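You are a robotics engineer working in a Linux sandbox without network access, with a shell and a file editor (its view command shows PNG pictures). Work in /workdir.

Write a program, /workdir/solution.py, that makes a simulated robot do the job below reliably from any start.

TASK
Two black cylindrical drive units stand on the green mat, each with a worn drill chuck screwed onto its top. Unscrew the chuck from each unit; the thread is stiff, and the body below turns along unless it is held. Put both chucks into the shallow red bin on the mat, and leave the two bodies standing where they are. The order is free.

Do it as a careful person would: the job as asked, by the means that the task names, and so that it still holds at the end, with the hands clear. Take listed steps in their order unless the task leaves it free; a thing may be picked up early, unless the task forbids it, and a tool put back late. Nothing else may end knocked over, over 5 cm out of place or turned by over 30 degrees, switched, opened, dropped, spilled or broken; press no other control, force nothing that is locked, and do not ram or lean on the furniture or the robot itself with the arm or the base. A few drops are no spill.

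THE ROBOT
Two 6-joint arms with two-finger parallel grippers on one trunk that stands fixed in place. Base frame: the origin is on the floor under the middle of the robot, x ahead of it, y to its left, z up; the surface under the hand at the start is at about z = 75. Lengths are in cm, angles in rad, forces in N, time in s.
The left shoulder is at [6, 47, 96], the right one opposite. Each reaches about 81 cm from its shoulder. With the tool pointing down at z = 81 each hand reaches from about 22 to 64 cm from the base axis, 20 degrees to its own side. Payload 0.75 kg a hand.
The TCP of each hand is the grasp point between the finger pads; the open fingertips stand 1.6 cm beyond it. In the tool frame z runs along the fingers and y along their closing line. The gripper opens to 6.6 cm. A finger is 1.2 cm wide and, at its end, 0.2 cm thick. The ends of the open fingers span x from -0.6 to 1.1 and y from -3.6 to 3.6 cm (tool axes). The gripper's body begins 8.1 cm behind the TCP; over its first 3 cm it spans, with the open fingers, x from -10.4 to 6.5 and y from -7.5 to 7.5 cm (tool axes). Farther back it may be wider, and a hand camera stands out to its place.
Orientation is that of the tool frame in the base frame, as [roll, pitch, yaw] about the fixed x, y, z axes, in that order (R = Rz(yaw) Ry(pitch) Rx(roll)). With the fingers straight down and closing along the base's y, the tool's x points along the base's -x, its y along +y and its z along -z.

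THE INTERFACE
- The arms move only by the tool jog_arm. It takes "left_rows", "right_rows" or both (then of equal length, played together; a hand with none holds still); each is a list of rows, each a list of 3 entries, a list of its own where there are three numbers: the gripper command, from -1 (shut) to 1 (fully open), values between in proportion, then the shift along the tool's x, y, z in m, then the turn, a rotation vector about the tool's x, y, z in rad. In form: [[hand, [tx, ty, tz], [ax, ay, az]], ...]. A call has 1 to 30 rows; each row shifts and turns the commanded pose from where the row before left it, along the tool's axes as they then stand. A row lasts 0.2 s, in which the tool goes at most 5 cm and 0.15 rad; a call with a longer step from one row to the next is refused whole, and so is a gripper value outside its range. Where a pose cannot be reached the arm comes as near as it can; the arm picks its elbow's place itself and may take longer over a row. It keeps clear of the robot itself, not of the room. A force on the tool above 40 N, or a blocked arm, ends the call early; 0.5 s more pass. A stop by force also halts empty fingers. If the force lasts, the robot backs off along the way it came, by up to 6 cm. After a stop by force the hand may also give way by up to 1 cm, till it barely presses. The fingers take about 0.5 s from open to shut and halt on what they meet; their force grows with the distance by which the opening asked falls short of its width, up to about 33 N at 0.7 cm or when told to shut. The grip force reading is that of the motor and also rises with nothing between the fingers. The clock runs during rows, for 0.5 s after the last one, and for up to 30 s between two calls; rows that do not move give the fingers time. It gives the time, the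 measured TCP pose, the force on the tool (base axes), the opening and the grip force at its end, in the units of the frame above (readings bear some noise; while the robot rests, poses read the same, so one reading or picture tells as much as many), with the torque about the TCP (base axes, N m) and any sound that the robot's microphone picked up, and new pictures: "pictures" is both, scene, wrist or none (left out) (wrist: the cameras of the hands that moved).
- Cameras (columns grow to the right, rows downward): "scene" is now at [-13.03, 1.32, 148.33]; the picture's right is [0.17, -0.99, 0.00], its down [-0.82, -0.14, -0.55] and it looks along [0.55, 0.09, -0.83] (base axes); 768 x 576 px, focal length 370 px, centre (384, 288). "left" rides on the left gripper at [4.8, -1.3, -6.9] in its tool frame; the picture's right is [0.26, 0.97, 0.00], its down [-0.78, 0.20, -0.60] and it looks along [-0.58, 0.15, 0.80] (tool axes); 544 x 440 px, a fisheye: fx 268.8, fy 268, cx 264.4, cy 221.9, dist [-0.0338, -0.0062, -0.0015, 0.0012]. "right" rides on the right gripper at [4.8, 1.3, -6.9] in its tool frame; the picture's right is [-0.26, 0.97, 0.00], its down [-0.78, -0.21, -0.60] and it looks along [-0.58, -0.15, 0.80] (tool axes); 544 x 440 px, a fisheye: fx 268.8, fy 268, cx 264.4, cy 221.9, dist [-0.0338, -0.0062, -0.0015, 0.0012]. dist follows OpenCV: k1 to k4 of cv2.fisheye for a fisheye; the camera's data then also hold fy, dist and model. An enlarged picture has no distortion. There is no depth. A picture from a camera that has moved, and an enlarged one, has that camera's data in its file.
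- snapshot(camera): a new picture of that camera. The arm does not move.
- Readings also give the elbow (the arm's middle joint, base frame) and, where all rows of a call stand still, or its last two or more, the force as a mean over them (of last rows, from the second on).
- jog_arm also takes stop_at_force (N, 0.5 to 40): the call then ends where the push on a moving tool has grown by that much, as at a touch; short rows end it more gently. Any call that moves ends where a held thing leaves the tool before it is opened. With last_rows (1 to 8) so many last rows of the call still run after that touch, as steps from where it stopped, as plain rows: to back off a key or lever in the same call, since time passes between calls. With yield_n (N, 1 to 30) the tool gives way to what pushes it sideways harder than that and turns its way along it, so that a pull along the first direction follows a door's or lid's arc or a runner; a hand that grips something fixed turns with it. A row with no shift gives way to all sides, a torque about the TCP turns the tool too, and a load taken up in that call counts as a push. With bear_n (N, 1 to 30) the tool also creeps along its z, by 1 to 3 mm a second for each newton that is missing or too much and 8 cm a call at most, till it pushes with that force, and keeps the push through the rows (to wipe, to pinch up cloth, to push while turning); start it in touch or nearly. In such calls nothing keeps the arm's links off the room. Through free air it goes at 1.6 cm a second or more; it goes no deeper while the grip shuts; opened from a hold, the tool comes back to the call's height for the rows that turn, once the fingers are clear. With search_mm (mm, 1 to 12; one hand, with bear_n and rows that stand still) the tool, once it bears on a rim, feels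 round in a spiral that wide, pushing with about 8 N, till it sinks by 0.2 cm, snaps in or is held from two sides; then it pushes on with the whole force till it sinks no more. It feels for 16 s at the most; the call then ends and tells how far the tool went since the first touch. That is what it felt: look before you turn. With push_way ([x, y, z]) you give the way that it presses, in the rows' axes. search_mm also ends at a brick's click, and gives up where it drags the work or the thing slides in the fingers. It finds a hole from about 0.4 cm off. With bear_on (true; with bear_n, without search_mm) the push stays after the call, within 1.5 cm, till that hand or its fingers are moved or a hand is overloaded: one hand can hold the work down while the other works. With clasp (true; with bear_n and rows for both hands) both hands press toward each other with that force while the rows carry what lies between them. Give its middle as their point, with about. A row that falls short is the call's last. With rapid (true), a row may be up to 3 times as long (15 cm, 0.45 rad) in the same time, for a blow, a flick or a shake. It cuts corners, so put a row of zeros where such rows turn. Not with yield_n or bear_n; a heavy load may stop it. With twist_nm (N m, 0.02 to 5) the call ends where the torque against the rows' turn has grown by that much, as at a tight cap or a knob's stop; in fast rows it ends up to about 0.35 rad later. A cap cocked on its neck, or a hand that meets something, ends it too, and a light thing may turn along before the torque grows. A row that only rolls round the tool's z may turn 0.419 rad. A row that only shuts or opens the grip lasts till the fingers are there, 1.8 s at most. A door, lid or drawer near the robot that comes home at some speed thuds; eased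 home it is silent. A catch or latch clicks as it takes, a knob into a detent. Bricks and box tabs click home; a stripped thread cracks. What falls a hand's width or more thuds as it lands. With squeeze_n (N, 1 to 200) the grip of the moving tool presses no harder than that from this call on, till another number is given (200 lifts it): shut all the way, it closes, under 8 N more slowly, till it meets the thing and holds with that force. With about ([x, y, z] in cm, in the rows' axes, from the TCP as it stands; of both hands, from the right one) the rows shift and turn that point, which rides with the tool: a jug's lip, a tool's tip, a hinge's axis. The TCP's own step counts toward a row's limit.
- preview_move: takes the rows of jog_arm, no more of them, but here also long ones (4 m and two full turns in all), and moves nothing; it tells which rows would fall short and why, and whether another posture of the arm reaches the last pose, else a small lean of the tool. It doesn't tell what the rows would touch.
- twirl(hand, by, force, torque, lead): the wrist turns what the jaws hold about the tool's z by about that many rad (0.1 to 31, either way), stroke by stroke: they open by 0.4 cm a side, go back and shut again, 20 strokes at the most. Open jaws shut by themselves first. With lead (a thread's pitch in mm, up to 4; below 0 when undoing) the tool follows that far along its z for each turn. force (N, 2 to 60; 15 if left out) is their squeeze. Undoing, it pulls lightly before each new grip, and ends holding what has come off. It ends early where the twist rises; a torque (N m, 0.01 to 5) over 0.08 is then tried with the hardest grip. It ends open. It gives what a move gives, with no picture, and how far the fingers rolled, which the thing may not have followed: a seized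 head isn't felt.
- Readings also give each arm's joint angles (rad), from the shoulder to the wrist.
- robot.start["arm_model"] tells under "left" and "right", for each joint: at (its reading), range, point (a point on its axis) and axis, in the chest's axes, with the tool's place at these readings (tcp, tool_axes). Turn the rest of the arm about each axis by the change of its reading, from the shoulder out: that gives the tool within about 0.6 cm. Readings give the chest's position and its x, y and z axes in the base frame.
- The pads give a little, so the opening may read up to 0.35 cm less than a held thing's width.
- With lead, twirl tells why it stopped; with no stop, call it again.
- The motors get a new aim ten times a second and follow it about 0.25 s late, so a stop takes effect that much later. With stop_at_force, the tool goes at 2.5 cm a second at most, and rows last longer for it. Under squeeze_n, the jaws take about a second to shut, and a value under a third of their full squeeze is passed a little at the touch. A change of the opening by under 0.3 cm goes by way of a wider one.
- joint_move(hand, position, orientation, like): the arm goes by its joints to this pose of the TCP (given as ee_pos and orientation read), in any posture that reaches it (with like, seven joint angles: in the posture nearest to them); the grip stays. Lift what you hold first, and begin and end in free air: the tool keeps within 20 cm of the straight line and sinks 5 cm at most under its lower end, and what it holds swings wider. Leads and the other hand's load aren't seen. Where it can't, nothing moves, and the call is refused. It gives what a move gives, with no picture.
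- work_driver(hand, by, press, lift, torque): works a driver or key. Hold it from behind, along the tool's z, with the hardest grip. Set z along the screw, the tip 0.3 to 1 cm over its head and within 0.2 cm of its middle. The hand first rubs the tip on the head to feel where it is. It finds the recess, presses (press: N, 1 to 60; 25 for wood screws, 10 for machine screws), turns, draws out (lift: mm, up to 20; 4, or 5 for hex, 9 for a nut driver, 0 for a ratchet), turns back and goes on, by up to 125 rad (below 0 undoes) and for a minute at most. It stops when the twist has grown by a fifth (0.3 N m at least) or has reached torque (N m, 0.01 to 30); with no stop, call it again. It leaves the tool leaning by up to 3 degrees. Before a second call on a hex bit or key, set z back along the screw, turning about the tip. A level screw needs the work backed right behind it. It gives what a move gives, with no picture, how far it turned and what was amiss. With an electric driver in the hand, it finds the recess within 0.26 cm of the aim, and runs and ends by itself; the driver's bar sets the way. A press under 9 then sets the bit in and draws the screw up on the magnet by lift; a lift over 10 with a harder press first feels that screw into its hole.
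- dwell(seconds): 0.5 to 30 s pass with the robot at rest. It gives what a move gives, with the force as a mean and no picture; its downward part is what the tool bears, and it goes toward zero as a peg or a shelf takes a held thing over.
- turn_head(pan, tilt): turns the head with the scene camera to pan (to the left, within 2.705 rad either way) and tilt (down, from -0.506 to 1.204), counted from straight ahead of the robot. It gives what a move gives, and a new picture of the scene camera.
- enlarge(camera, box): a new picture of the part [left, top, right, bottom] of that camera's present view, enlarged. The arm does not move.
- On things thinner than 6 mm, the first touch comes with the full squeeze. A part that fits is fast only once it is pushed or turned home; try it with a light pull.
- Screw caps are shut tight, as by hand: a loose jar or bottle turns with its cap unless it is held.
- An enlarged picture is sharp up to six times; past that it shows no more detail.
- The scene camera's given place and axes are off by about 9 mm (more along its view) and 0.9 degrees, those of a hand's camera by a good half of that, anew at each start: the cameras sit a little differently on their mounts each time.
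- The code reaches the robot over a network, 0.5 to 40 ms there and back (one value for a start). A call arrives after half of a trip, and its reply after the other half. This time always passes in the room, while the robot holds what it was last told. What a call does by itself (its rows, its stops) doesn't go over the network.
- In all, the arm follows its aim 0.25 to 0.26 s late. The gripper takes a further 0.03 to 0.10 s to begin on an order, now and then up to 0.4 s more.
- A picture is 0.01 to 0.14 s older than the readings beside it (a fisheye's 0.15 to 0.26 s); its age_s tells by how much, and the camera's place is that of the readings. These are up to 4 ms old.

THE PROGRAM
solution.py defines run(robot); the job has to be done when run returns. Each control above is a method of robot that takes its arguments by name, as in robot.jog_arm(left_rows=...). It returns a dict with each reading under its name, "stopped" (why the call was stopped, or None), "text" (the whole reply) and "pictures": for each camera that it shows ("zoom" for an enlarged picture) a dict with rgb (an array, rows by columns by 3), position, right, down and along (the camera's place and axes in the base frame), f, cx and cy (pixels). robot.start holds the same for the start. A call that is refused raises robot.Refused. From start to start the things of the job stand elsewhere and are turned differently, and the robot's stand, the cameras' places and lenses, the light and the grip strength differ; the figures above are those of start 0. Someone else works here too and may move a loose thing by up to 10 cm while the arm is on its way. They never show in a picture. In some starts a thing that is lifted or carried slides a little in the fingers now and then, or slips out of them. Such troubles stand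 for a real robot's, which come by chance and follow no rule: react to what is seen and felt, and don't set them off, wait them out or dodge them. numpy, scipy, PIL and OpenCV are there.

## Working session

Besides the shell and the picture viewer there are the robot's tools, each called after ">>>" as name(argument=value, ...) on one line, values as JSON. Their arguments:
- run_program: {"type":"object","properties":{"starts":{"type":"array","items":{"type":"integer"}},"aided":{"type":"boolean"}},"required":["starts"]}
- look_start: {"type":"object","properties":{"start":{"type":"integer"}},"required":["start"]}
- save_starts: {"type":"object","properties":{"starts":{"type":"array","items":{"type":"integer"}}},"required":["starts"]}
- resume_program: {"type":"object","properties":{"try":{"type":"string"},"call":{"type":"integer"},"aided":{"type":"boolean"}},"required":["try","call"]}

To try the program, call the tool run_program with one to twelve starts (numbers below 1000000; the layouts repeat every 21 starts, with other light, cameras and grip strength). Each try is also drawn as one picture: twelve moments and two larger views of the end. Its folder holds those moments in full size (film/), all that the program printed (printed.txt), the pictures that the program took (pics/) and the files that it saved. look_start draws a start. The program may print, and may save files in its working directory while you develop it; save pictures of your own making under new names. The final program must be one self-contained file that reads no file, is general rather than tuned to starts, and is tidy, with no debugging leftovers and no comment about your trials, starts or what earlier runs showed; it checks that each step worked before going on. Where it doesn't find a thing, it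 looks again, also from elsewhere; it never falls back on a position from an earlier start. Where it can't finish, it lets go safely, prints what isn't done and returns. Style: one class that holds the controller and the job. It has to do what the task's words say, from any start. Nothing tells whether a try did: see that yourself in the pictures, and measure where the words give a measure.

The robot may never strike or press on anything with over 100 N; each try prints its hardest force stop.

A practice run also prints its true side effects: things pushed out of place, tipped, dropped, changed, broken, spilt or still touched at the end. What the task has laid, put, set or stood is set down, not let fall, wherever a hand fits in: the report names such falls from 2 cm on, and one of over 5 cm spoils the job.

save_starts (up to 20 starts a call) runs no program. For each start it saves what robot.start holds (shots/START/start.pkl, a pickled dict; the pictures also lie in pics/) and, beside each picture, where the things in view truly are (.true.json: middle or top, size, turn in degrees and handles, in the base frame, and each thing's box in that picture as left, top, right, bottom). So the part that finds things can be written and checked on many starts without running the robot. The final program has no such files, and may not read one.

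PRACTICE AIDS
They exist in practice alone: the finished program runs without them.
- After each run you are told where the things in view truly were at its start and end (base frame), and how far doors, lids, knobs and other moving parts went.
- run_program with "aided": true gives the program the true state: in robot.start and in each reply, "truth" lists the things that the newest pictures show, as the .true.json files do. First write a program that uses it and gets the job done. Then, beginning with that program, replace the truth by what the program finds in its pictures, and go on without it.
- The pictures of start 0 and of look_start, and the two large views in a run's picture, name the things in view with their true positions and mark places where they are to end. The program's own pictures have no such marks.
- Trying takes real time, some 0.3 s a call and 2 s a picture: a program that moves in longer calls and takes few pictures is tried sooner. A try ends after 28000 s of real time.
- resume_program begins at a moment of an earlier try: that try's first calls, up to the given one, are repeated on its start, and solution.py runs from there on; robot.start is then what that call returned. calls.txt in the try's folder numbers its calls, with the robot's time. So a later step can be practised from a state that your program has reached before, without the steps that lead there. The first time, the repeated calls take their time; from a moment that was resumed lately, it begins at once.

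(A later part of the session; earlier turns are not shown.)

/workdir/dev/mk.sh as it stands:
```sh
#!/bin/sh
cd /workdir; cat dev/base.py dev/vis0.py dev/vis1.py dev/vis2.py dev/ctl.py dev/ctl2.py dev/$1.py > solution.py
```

```bash
cd /workdir; ls; ls src runs | head -80; wc -l src/*.py; cat src/mk.sh
```

```text
__pycache__
dev
pics
runs
shots
solution.py
src
start0
runs:
002_start1
004_start0
005_start0
006_start0
007_start1
008_start0
008_start2
009_start0
010_start0
011_start0
012_start0
013_start0
014_start0
015_start0
016_start0
017_start1
018_start10
018_start11
018_start12
018_start13
018_start14
018_start3
018_start4
018_start5
018_start6
018_start7
018_start8
018_start9
019_start5
020_start2
020_start5

src:
a_kin.py
b_vis.py
b_wsurvey.py
c_plan.py
d_ctl.py
mk.sh
x1.py
x2.py
x3.py
z_dbg.py
  135 src/a_kin.py
  194 src/b_vis.py
  130 src/b_wsurvey.py
  275 src/c_plan.py
  442 src/d_ctl.py
   43 src/x1.py
   46 src/x2.py
    2 src/x3.py
  102 src/z_dbg.py
 1369 total
#!/bin/sh
cd /workdir/src
if [ "$1" = final ]; then cat [a-h]_*.py y_run.py > ../solution.py; else cat [a-h]_*.py z_dbg.py $1.py > ../solution.py; fi
python3 -m py_compile ../solution.py
```

```bash
cd /workdir; cat src/d_ctl.py
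```

```text
# ---------------------------------------------------------------- the robot and its job

PARK = {hand: np.array([.1 * side, -.7, 2.05, 0, 1.5, 0]) for hand, side in SIDE.items()}
VIEWS = [(0., .8), (.3, .9), (-.3, .9)]         # pan and tilt of the head
SEEN = .2                                       # least score of a part that is really there
HOLDING = 3.2, 5.                               # opening of jaws that hold a part
CHUCK_AREA = 16.                                # of the bin that one chuck hides
PATIENCE = 10                                   # steps that may fail before the rest of the work is given up


class Job:
    def __init__(self, robot):
        self.robot, self.state = robot, robot.start
        self.command = {hand: self.pose(hand) for hand in SIDE}
        self.opening = {hand: 1. for hand in SIDE}
        self.load = {hand: 0. for hand in SIDE}
        self.trail = {hand: [] for hand in SIDE}                # the poses by which a hand came from free air
        self.offset = {hand: np.zeros(3) for hand in SIDE}      # from where the head sees a thing to where a hand finds it
        self.scene = dict(shoulder=dict(SHOULDER), failed=[])
        self.mount, self.parts, self.failures = {}, [], 0
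        self.view = self.loose = self.carrier = None

    # ------------------------------------------------------------ readings

    def call(self, name, **arguments):
        reply = getattr(self.robot, name)(**arguments)
        if 'left_ee_pos' in reply:
            self.state = reply
        return reply

    def pose(self, hand):
        return np.array(self.state[hand + '_ee_pos']), Rotation.from_euler('xyz', self.state[hand + '_orientation']).as_matrix()

    def joints(self, hand):
        return np.delete(self.state[hand + '_joint angles'], 2) * JOINT_SIGN[hand]

    def width(self, hand):
        return self.state[hand + '_grip_width']

    def holds(self, hand):
        return self.opening[hand] < 0 and HOLDING[0] < self.width(hand) < HOLDING[1]

    @staticmethod
    def check(condition, trouble):
        if not condition:
            raise RuntimeError(trouble)

    # ------------------------------------------------------------ moving

    def play(self, hand, poses):
        """Command these poses, one a row or slower.  Tells whether the arm went through unstopped."""
        poses = [self.command[hand], *through([self.command[hand], *poses], 4.8, .145)]
        rows = [[self.opening[hand], (R.T @ (P - p) / 100).tolist(), turn_vector(R.T @ Q).tolist()]
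                for (p, R), (P, Q) in zip(poses, poses[1:])]
        for first in range(0, len(rows), 30):
            reply = self.call('jog_arm', **{hand + '_rows': rows[first:first + 30]})
            if reply['stopped'] or 'now the measured' in reply['text']:
                self.command[hand] = self.pose(hand)
                return False
        self.command[hand] = poses[-1]
        return True

    def glide(self, hand, path, load=None):
        """Follow joint angles, each joint led by its friction and by a load (N), and end with the joints at ease."""
        q = self.joints(hand)
        load = self.load[hand] if load is None else load
        at_wrist = jacobian(hand, q, 1)
        lead = -at_wrist @ (self.state[hand + '_ft_force'] + load * UP) / STIFFNESS
        commanded = joint_path(hand, [self.command[hand]], q)
        ease = (0 if commanded is None else commanded[0] - q) - lead
        ease += (jacobian(hand, q, 2) - at_wrist) @ UP * (load - self.load[hand]) / STIFFNESS
        self.load[hand] = load
        back, on = (np.array([FRICTION_BACK, FRICTION_ON]) + np.outer([-.03, .2], [0, 1, 0, 0, 0, 0]) * load) / STIFFNESS
        poses = []
        for goal in path:
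            d, q = 10 * (goal - q), goal
            lead = np.where(d > 0, np.maximum(lead, np.minimum(on, lead + d)), np.minimum(lead, np.maximum(back, lead + d)))
            poses.append(forward(hand, q + ease + lead))
        return self.play(hand, poses + poses[-1:] * 2 + [forward(hand, q + ease)])

    def follow(self, hand, *stations, step=2., load=None):
        """Go through these poses in straight lines."""
        path = joint_path(hand, through([self.pose(hand), *stations], step), self.joints(hand))
        self.check(path is not None and (np.abs(path - path.clip(JOINT_MIN, JOINT_MAX)) < .03).all(), 'a pose is out of reach')
        return self.glide(hand, path, load)

    def goto(self, hand, *stations, within=.3, **options):
        """Like follow, and then correct till the hand is at the last pose."""
        for _ in range(4):
            done = self.follow(hand, *stations, **options)
            p, R = self.pose(hand)
            misses = [max(norm(P - p), 12 * norm(turn_vector(R.T @ Q))) for P, Q in stations]
            if misses[-1] < within:
                return
            stations = stations[-1 if done else np.argmin(misses):]
        self.check(misses[-1] < within + 1, f'the {hand} hand does not get to its pose')

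    def pose_wrist(self, hand, wrist):
        """Park the arm, drawn in and out of the head's view, with these angles of the wrist's joints."""
        q = np.r_[PARK[hand][:3], wrist]
        p, R = forward(hand, q)
        for _ in range(3):
            reply = self.call('joint_move', hand=hand, position=p.tolist(), like=np.insert(q * JOINT_SIGN[hand], 2, 0).tolist(),
                              orientation=Rotation.from_matrix(R).as_euler('xyz').tolist())
            self.command[hand] = self.pose(hand) if reply['stopped'] else (p, R)
            if not reply['stopped']:
                return
        raise RuntimeError(f'the {hand} arm is stopped on its way')

    def swing_arm(self, hand, q):
        """Take the arm between its parking place and the air over the mat."""
        for _ in range(3):
            if self.glide(hand, np.linspace(self.joints(hand), q, 22)[1:]):
                return
        raise RuntimeError(f'the {hand} arm is stopped on its way')

    def grip(self, hand, opening):
        self.opening[hand] = opening
        self.play(hand, [self.command[hand]])

    def advance(self, hand, *stations, **options):
        """Go on, and note the way back."""
        self.trail[hand] += [self.pose(hand), *stations[:-1]]
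        self.goto(hand, *stations, **options)

    def withdraw(self, hand):
        """Let go of all but a loose chuck, leave the way the hand came, and park it out of the head's view."""
        if self.carrier == hand and not self.holds(hand):
            self.carrier = None
        if self.carrier != hand and self.opening[hand] < 0:
            self.glide(hand, [self.joints(hand)], 0.)
            self.grip(hand, 1.)
        way, self.trail[hand] = self.trail[hand][::-1], []
        if way:
            try:
                self.goto(hand, *way, within=2.5, step=2.5)
            except RuntimeError:
                p, R = self.pose(hand)
                self.play(hand, through([(p, R), (p - 5 * R[:, 2], R), (overhead(self.scene, p - 9 * R[:, 2]), R)]))
        if np.abs(self.joints(hand) - PARK[hand])[:3].max() > .15:
            self.swing_arm(hand, np.r_[PARK[hand][:3], self.joints(hand)[3:]])
        if np.abs(self.joints(hand) - PARK[hand]).max() > .15:
            self.pose_wrist(hand, PARK[hand][3:])
        if 0 < self.opening[hand] < 1:
            self.grip(hand, 1.)

    # ------------------------------------------------------------ looking

    def hand_picture(self, hand):
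        """A picture with the camera's true place in the hand, and with the fingers marked as hidden."""
        picture, (p, R) = dict(self.call('snapshot', camera=hand)['pictures'][hand]), self.pose(hand)
        if self.mount.get(hand, [0])[-1] < .55 and self.opening[hand] == 1:
            found = fit_mount(picture, R.T @ (picture['position'] - p), camera_axes(picture) @ R, self.width(hand))
            self.mount[hand] = max(found, self.mount.get(hand, found), key=lambda mount: mount[-1])
        place, axes, _ = self.mount[hand]
        picture['position'] = p + R @ place
        picture['right'], picture['down'], picture['along'] = axes @ R.T
        picture['hidden'] = finger_mask(picture, place, axes, self.width(hand))
        return picture

    def look(self, hand, part, foot, axis, spread):
        foot, axis, score = fit_part(self.hand_picture(hand), part, foot, axis, spread, .025)
        self.check(score > .55 * SEEN, f'the {hand} hand has lost sight of its part')
        return foot, axis

    def close_up(self, point, half):
        """An enlargement of the head's view that shows so many cm round a point."""
        at, size = project(self.view, point), half * self.view['f'] / norm(point - self.view['position']) * np.array([4 / 3, 1])
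        limit = np.array(self.view['rgb'].shape[1::-1])
        at = at.clip(size, limit - size)
        return self.call('enlarge', camera='scene', box=np.r_[at - size, at + size].astype(int).tolist())['pictures']['zoom']

    def inspect(self, foot, others):
        """The unit or bare body that stands within a few cm of this place, or None."""
        near = self.close_up(foot + 6 * UP, 13)
        near['hidden'] = covered(near, self.scene['bin'], [], 0) & redness(near)
        fits = [(*fit_solid(near, shape, foot, UP, (1.5, 1.5, .01), .001), shape) for shape in (UNIT, BODY)]
        at, _, score, shape = max(fits, key=lambda found: found[2])
        if score > 1.2 * SEEN and all(norm(at - other['foot']) > 3.5 for other in others):
            return dict(foot=at, shape=shape)

    def search(self, picture, shape, others):
        """A unit or body anywhere on the mat, other than these, or None."""
        tried = list(others)
        for shape in (shape, shape, BODY, UNIT):
            picture = dict(picture, hidden=covered(picture, self.scene['bin'], tried, 0))
            foot = max((fit_solid(picture, shape, np.array([54., y, MAT]), UP, (11, 10, .01), .001, tries=8000)
                        for y in (-28, 0, 28)), key=lambda found: found[2])[0]
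            part = self.inspect(foot, others)
            if part:
                return part
            tried.append(dict(foot=foot, shape=shape))

    def search_chuck(self, picture):
        """A chuck that lies or stands on the mat, or None."""
        for foot in odd_spots(picture, covered(picture, self.scene['bin'], self.parts, .3), self.scene['mat'])[:4]:
            near = self.close_up(foot, 11)
            near['hidden'] = covered(near, self.scene['bin'], self.parts, 0)
            guesses = [dict(shape=CHUCK, along=along) for along in (UP, *(about_z(a)[0] for a in np.arange(16) * np.pi / 8))]
            fits = [(*fit_part(near, guess, foot, UP, (1.2, 1.2, .01), 0, tries=1500, seeds=16), guess) for guess in guesses]
            at, _, score, chuck = max(fits, key=lambda found: found[2])
            if score > SEEN:
                return dict(chuck, foot=at)

    def survey(self):
        """Find the bin, what lies in it, both parts and a chuck that has gone astray."""
        for pan, tilt in VIEWS:
            self.view = self.call('turn_head', pan=pan, tilt=tilt)['pictures']['scene']
            picture = self.close_up(np.array([50, 0, MAT]), 42)
            self.scene['bin'] = tray = find_bin(picture)
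            if tray is None:
                continue
            found = [None, None]
            for i, part in enumerate(self.parts):
                found[i] = self.inspect(part['foot'], list(filter(None, found)))
            for i in range(2):
                found[i] = found[i] or self.search(picture, self.parts[i]['shape'] if self.parts else UNIT, list(filter(None, found)))
            if all(found):
                break
        else:
            raise RuntimeError('the bin and the two units are not all to be seen')
        if not self.parts:
            self.parts = [dict(part, home=part['foot'], touched=False) for part in found]
            self.scene['shelf'] = find_shelf(self.view)
            self.scene['mat'] = open_mat(picture, covered(picture, tray, found, 2), np.array([part['foot'] for part in found]))
        for part, now in zip(self.parts, found):
            if not part['touched'] and not self.astray(part) and norm(now['foot'] - part['foot']) > NEAR:
                part['home'] = now['foot']          # someone else has put it there
            part.update(now, touched=False)
        self.scene['contents'] = bin_contents(picture, tray)
        self.loose = self.search_chuck(picture) if self.missing() > .15 else None

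    def missing(self):
        """How many of the chucks that are off are neither in the hand nor to be seen in the bin."""
        off = sum(part['shape'] is BODY for part in self.parts)
        return off - bool(self.carrier) - len(self.scene['contents']) * MAP_STEP ** 2 / CHUCK_AREA

    @staticmethod
    def astray(part):
        return norm(part['foot'] - part['home']) > NEAR

    def others(self, part):
        return [other for other in self.parts if other is not part]

    # ------------------------------------------------------------ handling

    def reach(self, hand, part, heading, grip, onward=()):
        """Bring the open hand round a part, guided by its camera.  Gives foot and axis as this hand finds them."""
        def easiest(options):
            poses = through(shifted([*way, *onward], self.offset[hand]), 3)
            paths = [joint_path(hand, poses, q) for q in options]
            self.check(min(map(strain, paths), default=np.inf) < .15, f'the part is out of the {hand} hand\'s reach')
            return options[np.argmin([max(strain(path), 0) + .01 * np.abs(path[:, 3]).max() for path in paths])]

        def note(foot):
            self.offset[hand] = foot - part['foot']
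            self.scene['shoulder'][hand] = SHOULDER[hand] - self.offset[hand]

        self.scene['failed'].append((hand, heading, part['foot']))
        way, expected = way_in(self.scene, part['foot'], heading, grip), part['foot'] + self.offset[hand]
        q = easiest(postures(hand, *shifted(way, self.offset[hand])[0]))
        self.pose_wrist(hand, q[3:])
        self.swing_arm(hand, q)
        picture = self.hand_picture(hand)
        foot, axis, score = fit_part(picture, part, expected, UP, (2.5, 2.5, 1.5), .05)
        beyond = fit_part(picture, part, foot + part['foot'] - self.others(part)[0]['foot'], axis, .7, .02)
        if beyond[2] > SEEN and norm(beyond[0] - expected) < 7:     # the first was its neighbour
            foot, axis, score = beyond
        self.check(score > SEEN and norm(foot - expected) < 7, f'the {hand} hand does not find its part')
        note(foot)
        easiest([self.joints(hand)])
        for sinking, back, spread in ((shifted(way[1:3], self.offset[hand]), 9, 1.1), ([], 4.5, .6)):
            self.advance(hand, *sinking, grasp_pose(foot, axis, heading, grip, back), within=.5)
            foot, axis = self.look(hand, part, foot, axis, spread)
        note(foot)
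        part['touched'] = True
        self.advance(hand, grasp_pose(foot, axis, heading, grip), step=1)
        return foot, axis

    def close(self, hand):
        self.grip(hand, -1.)
        self.check(self.holds(hand), f'the {hand} hand has no hold')

    def slide(self, part, target):
        """Slide a part over the mat without turning it."""
        cost, *plan = slides(self.scene, part, self.others(part), target[None])[0]
        self.check(np.isfinite(cost), 'there is no way to slide a part')
        hand, grip, heading, route = plan
        self.reach(hand, part, heading, grip, [grasp_pose(at, UP, heading, grip) for at in route])
        self.close(hand)
        p, R = self.pose(hand)
        load = 1.2 if part['shape'] is BODY else 2.5 if grip[1] < 7 else 3.5
        ways = through([(p + at - part['foot'], R) for at in (part['foot'], *route[1:-1], target)], 1)
        for stretch in [ways[k:k + 7] for k in range(0, len(ways), 7)] + [ways[-1:]]:
            start = self.pose(hand)[0]
            self.follow(hand, *[(np.r_[at[:2], start[2] - .1], R) for at, _ in stretch], load=load)
            moved = self.pose(hand)[0] - start
            self.trail[hand] = shifted(self.trail[hand], moved)
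            part['foot'] = part['foot'] + moved * [1, 1, 0]
            self.check(self.holds(hand) and norm((start + moved - stretch[-1][0])[:2]) < 2.5, 'a part does not slide along')
        self.lower(hand, 3.5)
        self.scene['failed'].pop()

    def lower(self, hand, most):
        """Go down till what the hand holds rests on something.  Tells whether it does."""
        p, R = self.pose(hand)
        while (height := self.pose(hand)[0][2]) > p[2] - most:
            self.follow(hand, (np.r_[p[:2], height - 1.1], R), step=.6)
            if height - self.pose(hand)[0][2] < .55:
                return True
        return False

    def unscrew(self, part):
        """One hand holds the body; the other swings the chuck round its axis, stroke by stroke, till it lifts off."""
        def swing(start, end):
            """Drift is how the turner's idea of the unit's place changes with its heading."""
            self.follow(turner, *[grasp_pose(foot + (at - start) * drift, axis, at, TURN_GRIP) for at in np.linspace(start, end, 10)[1:]])
            return foot + (end - start) * drift

        cost, *plan = setups(self.scene, part['foot'][None], self.others(part))[0]
        self.check(np.isfinite(cost), 'the hands do not both get to the unit')
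        holder, heading, (wide, narrow) = plan
        turner, (first, last), drift = OTHER[holder], sorted((wide, narrow)), np.zeros(3)
        self.reach(holder, part, heading, HOLD_GRIP)
        self.close(holder)
        onward = [grasp_pose(part['foot'], UP, at, TURN_GRIP) for at in np.linspace(wide, narrow, 5)]
        foot, axis = self.look(turner, part, *self.reach(turner, part, wide, TURN_GRIP, onward), .4)
        self.trail[turner] += [self.pose(turner), grasp_pose(foot, axis, (3 * wide + narrow) / 4, TURN_GRIP)]
        before = foot + TURN_GRIP[1] * axis
        foot, axis = self.look(turner, part, swing(wide, narrow), axis, .6)
        drift, at = (foot + TURN_GRIP[1] * axis - before) / (narrow - wide), narrow
        for stroke in range(int(5 * np.pi / (last - first))):
            if stroke % 3 == 2:
                self.grip(holder, .75)          # lets the unit settle on the mat again
                self.close(holder)
            if at != first:
                foot, axis = self.look(turner, part, swing(at, first), axis, .4)
            self.goto(turner, grasp_pose(foot, axis, first, TURN_GRIP), within=.5)
            self.close(turner)
            foot, at = swing(first, last), last
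            self.check(self.holds(holder), 'the body has left the hand')
            if self.lifts_off(turner, axis):
                del self.scene['failed'][-2:]
                self.carrier, part['shape'] = turner, BODY
                return
            self.grip(turner, 1.)
        raise RuntimeError('the chuck does not come off')

    def lifts_off(self, hand, axis):
        """Pull lightly on the chuck, and lift it clear of the spindle if it comes without the body."""
        def apart():
            return (self.pose(hand)[0] - self.pose(OTHER[hand])[0]) @ axis

        (p, R), before = self.pose(hand), apart()
        for height, least in ((1.4, .2), (2.4, 1.), (3.3, 2.)):
            self.follow(hand, (p + height * axis, R), load=2.4, step=.5)
            if apart() - before < least:
                self.follow(hand, (p, R), load=0., step=.5)
                return False
        return True

    def fetch(self, chuck):
        """Take up a chuck from the mat."""
        cost, hand, heading, grip = pickup(self.scene, chuck, self.parts)
        self.check(np.isfinite(cost), 'a fallen chuck is out of reach')
        self.reach(hand, chuck, heading, grip)
        self.close(hand)
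        self.scene['failed'].pop()
        self.carrier, (p, R) = hand, self.pose(hand)
        self.follow(hand, (p + 5 * UP, R), load=2.4, step=1)

    def deliver(self, hand):
        """Take the chuck to a free place in the bin, set it down there and let go."""
        other, (p, R) = OTHER[hand], self.pose(hand)
        self.trail[hand] = [(overhead(self.scene, p), R), (np.r_[p[:2], MAT + 15.5], R)] if p[2] < MAT + 21 else []
        balls = np.c_[arm_balls(SHOULDER[other], *self.pose(other))[0] - self.offset[other], RADII]
        way = delivery(self.scene, hand, self.joints(hand), self.offset[hand], self.parts, balls)[1]
        self.check(way, 'there is no way into the bin')
        p, R = way.pop()
        try:
            self.goto(hand, *way, within=.8)
        finally:
            self.trail[hand] = [(overhead(self.scene, self.pose(hand)[0]), self.pose(hand)[1])]
        self.check(self.holds(hand), 'the chuck has slipped out of the hand')
        p = p + self.find_bin_below(hand)
        self.advance(hand, (np.r_[p[:2], self.pose(hand)[0][2]], R), (p + 2.5 * UP, R), within=.5)
        rests = self.lower(hand, 6.5) and self.pose(hand)[0][2] < p[2] + 1.2
        self.check(rests and self.holds(hand), 'the chuck does not come to rest in the bin')
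        self.glide(hand, [self.joints(hand)], 0.)
        self.grip(hand, RELEASE)
        self.carrier = None

    def find_bin_below(self, hand):
        """How far from its expected place the hand sees the bin."""
        picture, p = from_above(self.hand_picture(hand)), self.pose(hand)[0]
        ball = p + 3.2 * unit(np.random.default_rng(0).normal(size=(100, 3)))
        picture['hidden'] |= silhouette(picture, ball[ball[:, 2] < picture['position'][2] - 1])
        expected = dict(self.scene['bin'], at=self.scene['bin']['at'] + self.offset[hand])
        tray, mismatch = fit_bin(picture, redness(picture), expected, 1)
        shift = tray['at'] - expected['at']
        self.check(mismatch < .35 and norm(shift) < 4.5 and abs(tray['yaw'] - expected['yaw']) < .25, 'the bin is not where it was')
        return shift

    # ------------------------------------------------------------ the job

    def step(self):
        """Do what is next.  Tells whether anything was left to do."""
        if self.loose and not self.carrier and self.failures < PATIENCE:
            self.fetch(self.loose)
        if self.carrier:
            self.deliver(self.carrier)
            return True
        working = self.failures < PATIENCE and any(part['shape'] is UNIT for part in self.parts)
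        due = (lambda part: part['shape'] is UNIT) if working else self.astray
        if not any(map(due, self.parts)):
            return False
        cost, part, moves = next_errand(self.scene, self.parts, due)
        self.check(np.isfinite(cost), 'there is no room to work')
        if moves:
            self.slide(*moves[0])
        else:
            self.unscrew(part)
            self.deliver(self.carrier)
        return True

    def run(self):
        for hand in SIDE:
            self.pose_wrist(hand, PARK[hand][3:])
        for _ in range(40):
            try:
                for hand in sorted(SIDE, key=lambda hand: -self.pose(hand)[0][2]):
                    self.withdraw(hand)
                self.survey()
                if not self.step():
                    break
            except (RuntimeError, self.robot.Refused) as trouble:
                print('Trying again:', trouble)
                self.failures += 1
                if self.failures > PATIENCE + 4:
                    break
```

```bash
cd /workdir; cat src/a_kin.py src/c_plan.py
```

```text
"""Unscrew the chucks from two drive units, lay them in the red bin and leave the bodies in their places.

Lengths are in cm, angles in rad.  The foot of a part is the point of its axis that would lie on the
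mat if it were part of a standing unit.
"""
import cv2
import numpy as np
from scipy.optimize import minimize
from scipy.spatial.transform import Rotation

# ---------------------------------------------------------------- geometry

UP = np.array([0., 0., 1.])
MAT = 75.
NEAR = 1.5          # a body this near to where it stood is in its place


def norm(v):
    return np.sqrt(np.einsum('...i,...i', v, v))


def unit(v):
    return v / (norm(v)[..., None] + 1e-12)


def turn(vector):
    return Rotation.from_rotvec(vector).as_matrix()


def turn_vector(matrix):
    return Rotation.from_matrix(matrix).as_rotvec()


def about_y(a):
    c, s = np.cos(a), np.sin(a)
    return np.array([[c, 0, s], [0, 1., 0], [-s, 0, c]])


def about_z(a):
    c, s = np.cos(a), np.sin(a)
    return np.array([[c, -s, 0], [s, c, 0], [0, 0, 1.]])


def leaning(axis):
    """The shortest turn that takes the vertical to this axis."""
    return turn(unit(np.cross(UP, axis)) * np.arccos(np.clip(axis[2], -1, 1)))


def pointing(heading, pitch):
    """Tool axes with the fingers toward heading, pitched down, and a level closing line."""
    return about_z(heading) @ about_y(np.pi / 2 + pitch)


def heading_of(v):
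    return np.arctan2(v[1], v[0])


def through(stations, step=2., angle=.1):
    """Evenly spaced poses on the straight ways from one pose to the next, without the very first."""
    poses = []
    for (p, R), (P, Q) in zip(stations, stations[1:]):
        v = turn_vector(R.T @ Q)
        shares = np.linspace(0, 1, int(max(norm(P - p) / step, norm(v) / angle)) + 2)[1:, None]
        poses += zip(p + (P - p) * shares, R @ turn(v * shares))
    return poses


def shifted(poses, by):
    return [(p + by, R) for p, R in poses]


# ---------------------------------------------------------------- the arms

OTHER = {'left': 'right', 'right': 'left'}
SIDE = {'left': -1, 'right': 1}
SHOULDER = {'left': np.array([6., 47., 96.]), 'right': np.array([6., -47., 96.])}
JOINT_SIGN = {'left': np.array([-1., 1, 1, -1, 1, -1]), 'right': np.ones(6)}
UPPER_ARM, BEND, FOREARM, HAND = np.hypot(5.955, 30), np.arctan2(5.955, 30), 30., 19.97
JOINT_MIN = np.array([-3., -1.8, .04, -3., -1.8, -3.])
JOINT_MAX = np.array([3., 1.2, 3.05, 3., 2.15, 3.])
STIFFNESS = np.array([100., 155., 230., 23., 37., 12.])         # N m / rad
FRICTION_BACK = np.array([-.5, -3.9, -2.1, -.28, -.28, -.13])    # N m at which a joint starts to move
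FRICTION_ON = np.array([.5, 2.3, 2.1, .28, .28, .13])


def links(hand, q):
    """Elbow, wrist, TCP and tool axes at these joint angles."""
    waist = about_z(q[0])
    elbow = SHOULDER[hand] + (waist @ about_y(q[1] + BEND))[:, 2] * UPPER_ARM
    fore = waist @ about_y(q[1] + q[2])
    wrist = elbow + fore[:, 2] * FOREARM
    R = fore @ about_z(q[3]) @ about_y(q[4]) @ about_z(q[5])
    return elbow, wrist, wrist + HAND * R[:, 2], R


def forward(hand, q):
    return links(hand, q)[2:]


def jacobian(hand, q, link):
    """Metres per rad that the wrist (link 1) or the TCP (link 2) moves with each joint."""
    return np.array([links(hand, q + d)[link] - links(hand, q)[link] for d in np.eye(6) * 1e-5]) * 1e3


def postures(hand, p, R):
    """The joint angles of both wrist postures for a pose, whatever their limits."""
    w = p - HAND * R[:, 2] - SHOULDER[hand]
    c = (w @ w - UPPER_ARM ** 2 - FOREARM ** 2) / (2 * UPPER_ARM * FOREARM)
    if abs(c) > 1:
        return []
    bend, waist = np.arccos(c), heading_of(w)
    upper = np.arctan2(norm(w[:2]), w[2]) - np.arctan2(FOREARM * np.sin(bend), UPPER_ARM + FOREARM * c)
    M = (about_z(waist) @ about_y(upper + bend)).T @ R
    return [np.array([waist, upper - BEND, bend + BEND, np.arctan2(s * M[1, 2], s * M[0, 2]),
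                      s * np.arccos(np.clip(M[2, 2], -1, 1)), np.arctan2(s * M[2, 1], -s * M[2, 0])]) for s in (1, -1)]


def joint_path(hand, poses, q):
    """The joint angles that follow these poses on from q, or None if one is out of reach."""
    path = []
    for pose in poses:
        found = postures(hand, *pose)
        if not found:
            return None
        q = min(found, key=lambda option: np.abs(option - q).sum())
        path.append(q)


def strain(path):
    """Above zero where a joint path nears a limit, a straight elbow or a straight wrist."""
    if path is None:
        return np.inf
    return max((JOINT_MIN + .1 - path).max(), (path - JOINT_MAX + .03).max(), .85 - path[:, 2].min(),
               .28 - np.abs(path[:, 4]).min(), np.abs(np.diff(path, axis=0)).max(initial=0) - 1.)


# ---------------------------------------------------------------- planning

# An open hand as balls in the tool frame: the fingers' outer edges, rail, camera, bracket and wrist.
BALLS = np.array([(x, side * y, z, r) for x, y, z, r in (
    (.5, 3.4, 1.1, .5), (.9, 4.3, -1.3, .7), (1.4, 5.2, -3.6, .9), (2.1, 5.4, -5.2, 1.1),
    (0, 5.5, -8.4, 2.7), (0, 2., -8.8, 3.3), (5.3, 1.4, -7.6, 1.2)) for side in (1, -1)]
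    + [(-5, 0, -10.7, 2.), (-8.7, 0, -11, 3.), (0, 0, -14, 3.8)])
RADII = np.r_[BALLS[:, 3], 4.5, 4.5, 4.5]

# Grips: pitch of the hand, and height of its TCP over the foot.
HOLD_GRIP = np.radians(24), 4.
TURN_GRIP = np.radians(18), 10.5
UNIT_GRIPS = {HOLD_GRIP: 0, (np.radians(43), 3.9): 0, (np.radians(25), 8.6): 6}        # for sliding, with their costs
BODY_GRIPS = {HOLD_GRIP: 0, (np.radians(43), 3.9): 0, (np.radians(58), 3.9): 1}
LOOSE_GRIPS = [(np.radians(pitch), 2.4) for pitch in (40, 55, 70, 85)]
RELEASE = .6                        # how far the jaws open in the bin
APART = np.radians(110)             # least angle between the two hands on one unit
HEADINGS = {hand: side * np.radians(np.arange(-30, 106, 5)) for hand, side in SIDE.items()}
CELL = 1.5
STEPS = [(i, j) for i in (-1, 0, 1) for j in (-1, 0, 1) if i or j]
EFFORT = 10.                        # cost of one more grasp, in the units of penalty()


def grasp_pose(foot, axis, heading, grip, back=0.):
    """The hand round a part, or drawn back from it and a little upward."""
    R = leaning(axis) @ pointing(heading, grip[0])
    return foot + (grip[1] + back ** 2 / 50) * axis - back * R[:, 2] - .3 * R[:, 0], R


def overhead(scene, p):
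    """The point above p, or as near as the shelf allows, where a hand is well above everything."""
    return np.minimum(p * [1, 1, 0] + (MAT + 21) * UP, [scene['shelf'] - 8, np.inf, np.inf])


def way_in(scene, foot, heading, grip):
    """Poses that lead from a high lookout to the grasp, sinking before they go on.  foot may be many."""
    high = overhead(scene, foot - 14 * about_z(heading)[:, 0])
    near = [grasp_pose(foot, UP, heading, grip, back) for back in (9, 4.5, 0)]
    return [(high + (near[0][0] - high) * [s ** 1.5, s ** 1.5, s], pointing(heading, (1 - s) * np.radians(55) + s * grip[0]))
            for s in (0, .35, .7)] + near


def arm_balls(shoulder, p, R):
    """Centres of the balls of hand and forearm, and how far the joints are from awkward angles."""
    wrist = p - HAND * R[..., 2]
    reach, out = norm(wrist - shoulder)[..., None], unit(wrist - shoulder)
    along = (reach ** 2 + UPPER_ARM ** 2 - FOREARM ** 2) / (2 * reach)
    rise = np.sqrt((UPPER_ARM ** 2 - along ** 2).clip(0)) * unit(UP - out * out[..., 2:])
    elbow = shoulder + along * out + rise
    forearm = unit(wrist - elbow)
    bend = np.arccos((forearm * R[..., 2]).sum(-1).clip(-1, 1))
    centres = np.concatenate([p[..., None, :] + BALLS[:, :3] @ R.swapaxes(-1, -2),
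                              wrist[..., None, :] - [[0], [7], [14]] * forearm[..., None, :]], -2)
    return centres, np.minimum.reduce([58.2 - reach[..., 0], reach[..., 0] - 22, elbow[..., 2] - shoulder[2] - 5,
                                       15 * (bend - .2), 15 * (1.7 - bend)])


def from_part(points, part):
    d = points - part['foot']
    d[..., 2] -= d[..., 2].clip(0, part['shape'][-1][0] - 1.6)
    return norm(d) - 2.6


def from_shelf(scene, points):
    return np.hypot((scene['shelf'] - points[..., 0]).clip(0), (SHELF[0] - points[..., 2]).clip(0))


def gaps(scene, points, parts):
    """How far each point is from the bin, the shelf and these standing parts."""
    d = np.abs((points - scene['bin']['at'] - BIN_HALF * UP) @ about_z(scene['bin']['yaw'])) - BIN_HALF
    return np.minimum.reduce([norm(d.clip(0)), from_shelf(scene, points)] + [from_part(points, part) for part in parts])


def room(scene, hand, poses, parts):
    """The least clearance of the arm in these poses, whose positions may each be many."""
    p, R = (np.array(column) for column in zip(*poses))
    centres, slack = arm_balls(scene['shoulder'][hand], np.moveaxis(p, 0, -2), R)
    return np.minimum((gaps(scene, centres, parts) - RADII).min(-1), slack).min(-1)


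def standing_room(scene, feet, parts):
    """Clearance of a part that stands at each of these feet."""
    return np.minimum(gaps(scene, feet + UP, parts) - 3.2, scene['mat'](feet) - 3.2)


def penalty(clearance):
    return np.where(clearance > .4, 5 * (2.6 - clearance).clip(0) ** 2, np.inf)


def entering(scene, hand, headings, grip, feet, parts):
    """Cost of the way in from each heading, higher where such a grasp has failed."""
    cost = penalty(np.array([room(scene, hand, way_in(scene, feet, heading, grip), parts) for heading in headings]))
    for who, heading, foot in scene['failed']:
        cost += np.multiply.outer(np.abs(headings - heading) < .1, norm(feet - foot) < 2.5) * (who == hand) * 1.5 * EFFORT
    return cost


def slides(scene, part, parts, targets):
    """For each target the cheapest way to slide a part there: cost, hand, grip, heading and route."""
    foot = part['foot']
    grid = lattice(*(at + CELL * np.arange((low - at) // CELL, (high - at) // CELL + 2)
                     for at, low, high in zip(foot, np.minimum(foot, [38, -40, 0])[:2], np.maximum(foot, [76, 40, 0]))))
    start, *ends = (np.unravel_index(norm(grid - at).argmin(), grid.shape[:2]) for at in (foot, *targets))

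    def onward(cost, toll):
        padded = np.pad(cost, 1, constant_values=np.inf)
        return np.array([padded[1 + i:, 1 + j:][:len(cost), :len(cost[0])] + np.hypot(i, j) * toll for i, j in STEPS])

    floor = standing_room(scene, grid, parts)
    for at in (start, *ends):
        floor[at] = max(floor[at], .5)
    best = [(np.inf,)] * len(targets)
    for hand in SIDE:
        for grip, extra in (UNIT_GRIPS if part['shape'] is UNIT else BODY_GRIPS).items():
            for heading, first in zip(HEADINGS[hand][::2], entering(scene, hand, HEADINGS[hand][::2], grip, foot, parts)):
                if np.isinf(first):
                    continue
                toll = .3 + .15 * penalty(np.minimum(floor, room(scene, hand, [grasp_pose(grid, UP, heading, grip)], parts)))
                cost = np.full(toll.shape, np.inf)
                cost[start] = EFFORT + extra + first
                while ((step := onward(cost, toll)).min(0) < cost - 1e-6).any():
                    cost = np.minimum(cost, step.min(0))
                total = np.array([cost[at] for at in ends])
                within = np.flatnonzero(total < [plan[0] for plan in best])
                for k, last in zip(within, penalty(room(scene, hand, way_in(scene, targets[within], heading, grip), parts))):
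                    if total[k] + last < best[k][0]:
                        at, route = ends[k], [targets[k]]
                        while at != start:
                            i, j = STEPS[step[:, at[0], at[1]].argmin()]
                            at = at[0] + i, at[1] + j
                            route.insert(0, grid[at])
                        best[k] = total[k] + last, hand, grip, heading, np.array(route)
    return best


def setups(scene, feet, parts):
    """For each foot the cheapest way to hold and turn: cost, holder, its heading, the turner's two headings."""
    best, least = [(np.inf,)] * len(feet), np.full(len(feet), np.inf)
    for holder, turner in OTHER.items():
        far = norm((scene['bin']['at'] - scene['shoulder'][turner])[:2])
        if far > 71:
            continue
        holds, turns = HEADINGS[holder][15:], HEADINGS[turner][12:]
        hold = entering(scene, holder, holds, HOLD_GRIP, feet, parts)
        enter = entering(scene, turner, turns, TURN_GRIP, feet, parts)
        sweep = np.array([room(scene, turner, [grasp_pose(feet, UP, heading, TURN_GRIP)], parts) for heading in turns])
        for wide in range(len(turns)):
            for narrow in range(max(wide - 9, 0), wide - 2):
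                spare = np.abs(holds - turns[narrow]) - APART
                total = 2 * (hold + np.where(spare > -1e-6, 60 * (.35 - spare).clip(0) ** 2, np.inf)[:, None] + enter[wide]
                             + penalty(sweep[narrow:wide + 1].min(0)) + 40 / (wide - narrow) + max(far - 62, 0))
                for k in np.flatnonzero(total.min(0) < least):
                    least[k] = total[:, k].min()
                    best[k] = least[k], holder, holds[total[:, k].argmin()], (turns[wide], turns[narrow])
    return best


def costs(plans):
    return np.array([plan[0] for plan in plans])


def swept(scene, foot, slide, setup):
    """Centres and radii of the balls that fill the room which a slide and a setup take."""
    poses, balls = [], [np.c_[[foot + 2 * UP], [3.2]]]
    if len(slide) > 1:
        _, hand, grip, heading, route = slide
        poses += [(hand, pose) for at in route[[0, -1]] for pose in way_in(scene, at, heading, grip)]
        poses += [(hand, grasp_pose(at, UP, heading, grip)) for at in route]
        balls.append(np.c_[route + 2 * UP, np.full(len(route), 3.2)])
    if len(setup) > 1:
        _, holder, heading, turns = setup
        poses += [(holder, pose) for pose in way_in(scene, foot, heading, HOLD_GRIP)]
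        poses += [(OTHER[holder], pose) for pose in way_in(scene, foot, turns[0], TURN_GRIP)]
        poses += [(OTHER[holder], grasp_pose(foot, UP, at, TURN_GRIP)) for at in np.linspace(*turns, 5)]
    return np.vstack(balls + [np.c_[arm_balls(scene['shoulder'][hand], *pose)[0], RADII] for hand, pose in poses])


def errand(scene, part, other):
    """The cheapest slides after which a unit can be unscrewed, or a body is home: cost and (part, target)s."""
    def way_home(thing, places):
        away = costs(slides(scene, dict(thing, foot=thing['home'], shape=BODY), [], places))
        return np.where(norm(places - thing['home']) < NEAR, 0, away)

    def options(parts):
        there = [(0,) if norm(spot - part['foot']) == 0 else plan for spot, plan in zip(spots, slides(scene, part, parts, spots))]
        work = setups(scene, spots, parts) if part['shape'] is UNIT else [(0,)]
        return costs(there) + costs(work) + back, there, work

    spots = part['home'][None]
    if part['shape'] is UNIT:
        spots = lattice(np.arange(40, 62, CELL), np.arange(-12, 13, CELL)).reshape(-1, 3)
        spots = np.vstack([part['foot'], spots[standing_room(scene, spots, []) > 1.8]])
    back = way_home(part, spots).clip(max=300)
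    total = options([other])[0]
    best = total.min() + way_home(other, other['foot'][None])[0].clip(max=300), total.argmin(), []
    parks = lattice(np.arange(40, 73, 3.), np.arange(-39, 40, 3.)).reshape(-1, 3)
    parks = np.vstack([other['home'], parks[standing_room(scene, parks, [part]) > 3]])
    parking = costs(slides(scene, other, [part], parks)) + way_home(other, parks)
    parks, parking = parks[parking < best[0]], parking[parking < best[0]]
    total, there, work = options([])
    for k in np.argsort(total):
        if total[k] + parking.min(initial=np.inf) < best[0]:
            balls = swept(scene, spots[k], there[k], work[k])
            clearance = (from_part(balls[:, None, :3], dict(other, foot=parks)) - balls[:, 3:]).min(0)
            cost = total[k] + parking + penalty(clearance - 1)
            if cost.min() < best[0]:
                best = cost.min(), k, [(other, parks[cost.argmin()])]
    cost, k, moves = best
    return cost, moves + [(part, spots[k])] * bool(norm(spots[k] - part['foot']))


def next_errand(scene, parts, due):
    """Of the parts that are due, the one to see to first, and the slides to that end."""
    plans = []
    for part, other in (parts, parts[::-1]):
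        if due(part):
            cost, moves = errand(scene, part, other)
            if part['shape'] is BODY and due(other):
                cost += min(errand(scene, other, dict(part, foot=part['home']))[0], 300)
            plans.append((cost, part, moves))
    return min(plans, key=lambda plan: plan[0])


def pickup(scene, chuck, parts):
    """The cheapest way to take up a loose chuck: cost, hand, heading and grip."""
    skews = np.radians(np.arange(0, 360, 10))
    headings = (heading_of(chuck['along']) + skews + np.pi) % (2 * np.pi) - np.pi
    askew = 0 if chuck['along'][2] > .7 else np.where(np.abs(np.sin(skews)) < .55, 80 * np.sin(skews) ** 2, np.inf)
    plans = []
    for nudge in (0, 1.5, 3):
        tray = dict(scene['bin'], at=scene['bin']['at'] + nudge * unit(scene['bin']['at'] - chuck['foot']))
        for hand in SIDE:
            far = max(norm((tray['at'] - SHOULDER[hand])[:2]) - 62, 0) ** 2
            for grip in LOOSE_GRIPS:
                cost = entering(dict(scene, bin=tray), hand, headings, grip, chuck['foot'], parts) + askew + far + 15 * nudge
                plans.append((cost.min(), hand, headings[cost.argmin()], grip))
    return min(plans)


def delivery(scene, hand, q, offset, parts, balls):
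    """The cheapest way to take a chuck from these joint angles to a free place in the bin: cost and poses."""
    def crowding(poses):
        p, R = (np.array(column) for column in zip(*poses))
        centres = np.concatenate([arm_balls(SHOULDER[hand], p, R)[0], (p + .7 * R[..., 0])[:, None]], 1) - offset
        centres[:, :8] -= np.sign(BALLS[:8, 1:2]) * R[:, None, :, 1] * (1 - RELEASE) * 1.65
        local = (centres - tray['at']) @ about_z(tray['yaw'])
        d = np.abs(local[..., :2]) - BIN_HALF[:2] + .3
        walls = np.hypot(norm(d.clip(0)) + d.max(-1).clip(max=0), (local[..., 2] - 2 * BIN_HALF[2]).clip(0)) - .3
        taken = norm(local[..., None, :] - scene['contents'][::4]).min(-1, initial=99)
        arm = (norm(centres[..., None, :] - balls[:, :3]) - balls[:, 3]).min(-1, initial=99) - .5
        gap = np.minimum.reduce([walls, taken, arm, from_shelf(scene, centres)] + [from_part(centres, part) for part in parts])
        return 8 * max(2 - (gap - np.r_[RADII, 2.6]).min(), 0) ** 2

    tray, start, options = scene['bin'], forward(hand, q), []
    for along in (-5.5, -4, -2, 2, 4, 5.5):
        spot = tray['at'] + offset + along * about_z(tray['yaw'])[:, 0]
        for heading in heading_of(spot - SHOULDER[hand]) + np.radians(np.arange(-75, 76, 15)):
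            for pitch in np.radians([45, 60, 75]):
                down = spot + about_z(heading) @ [-.3, 0, BIN_FLOOR + 3.6], pointing(heading, pitch)
                hover = down[0] + 8 * UP, down[1]
                options.append((crowding(through([hover, down], 3)) + 2 * (5.5 - abs(along)), hover, down))
    best = np.inf, None
    for cost, hover, down in sorted(options, key=lambda option: option[0]):
        cost += .1 * norm(hover[0] - start[0]) + 2 * norm(turn_vector(start[1].T @ hover[1]))
        for rise in (0, 7):
            if cost + rise < best[0]:
                over = [(np.r_[pose[0][:2], max(start[0][2], hover[0][2]) + rise], pose[1]) for pose in (start, hover)]
                poses = through([start, *over, hover, down], 3, .15)
                bad = strain(joint_path(hand, poses, q))
                if bad < .1:
                    total = cost + rise + 100 * max(bad + .05, 0) + crowding(poses[5:-3] or poses)
                    best = min(best, (total, [*over, hover, down]), key=lambda plan: plan[0])
    return best
```

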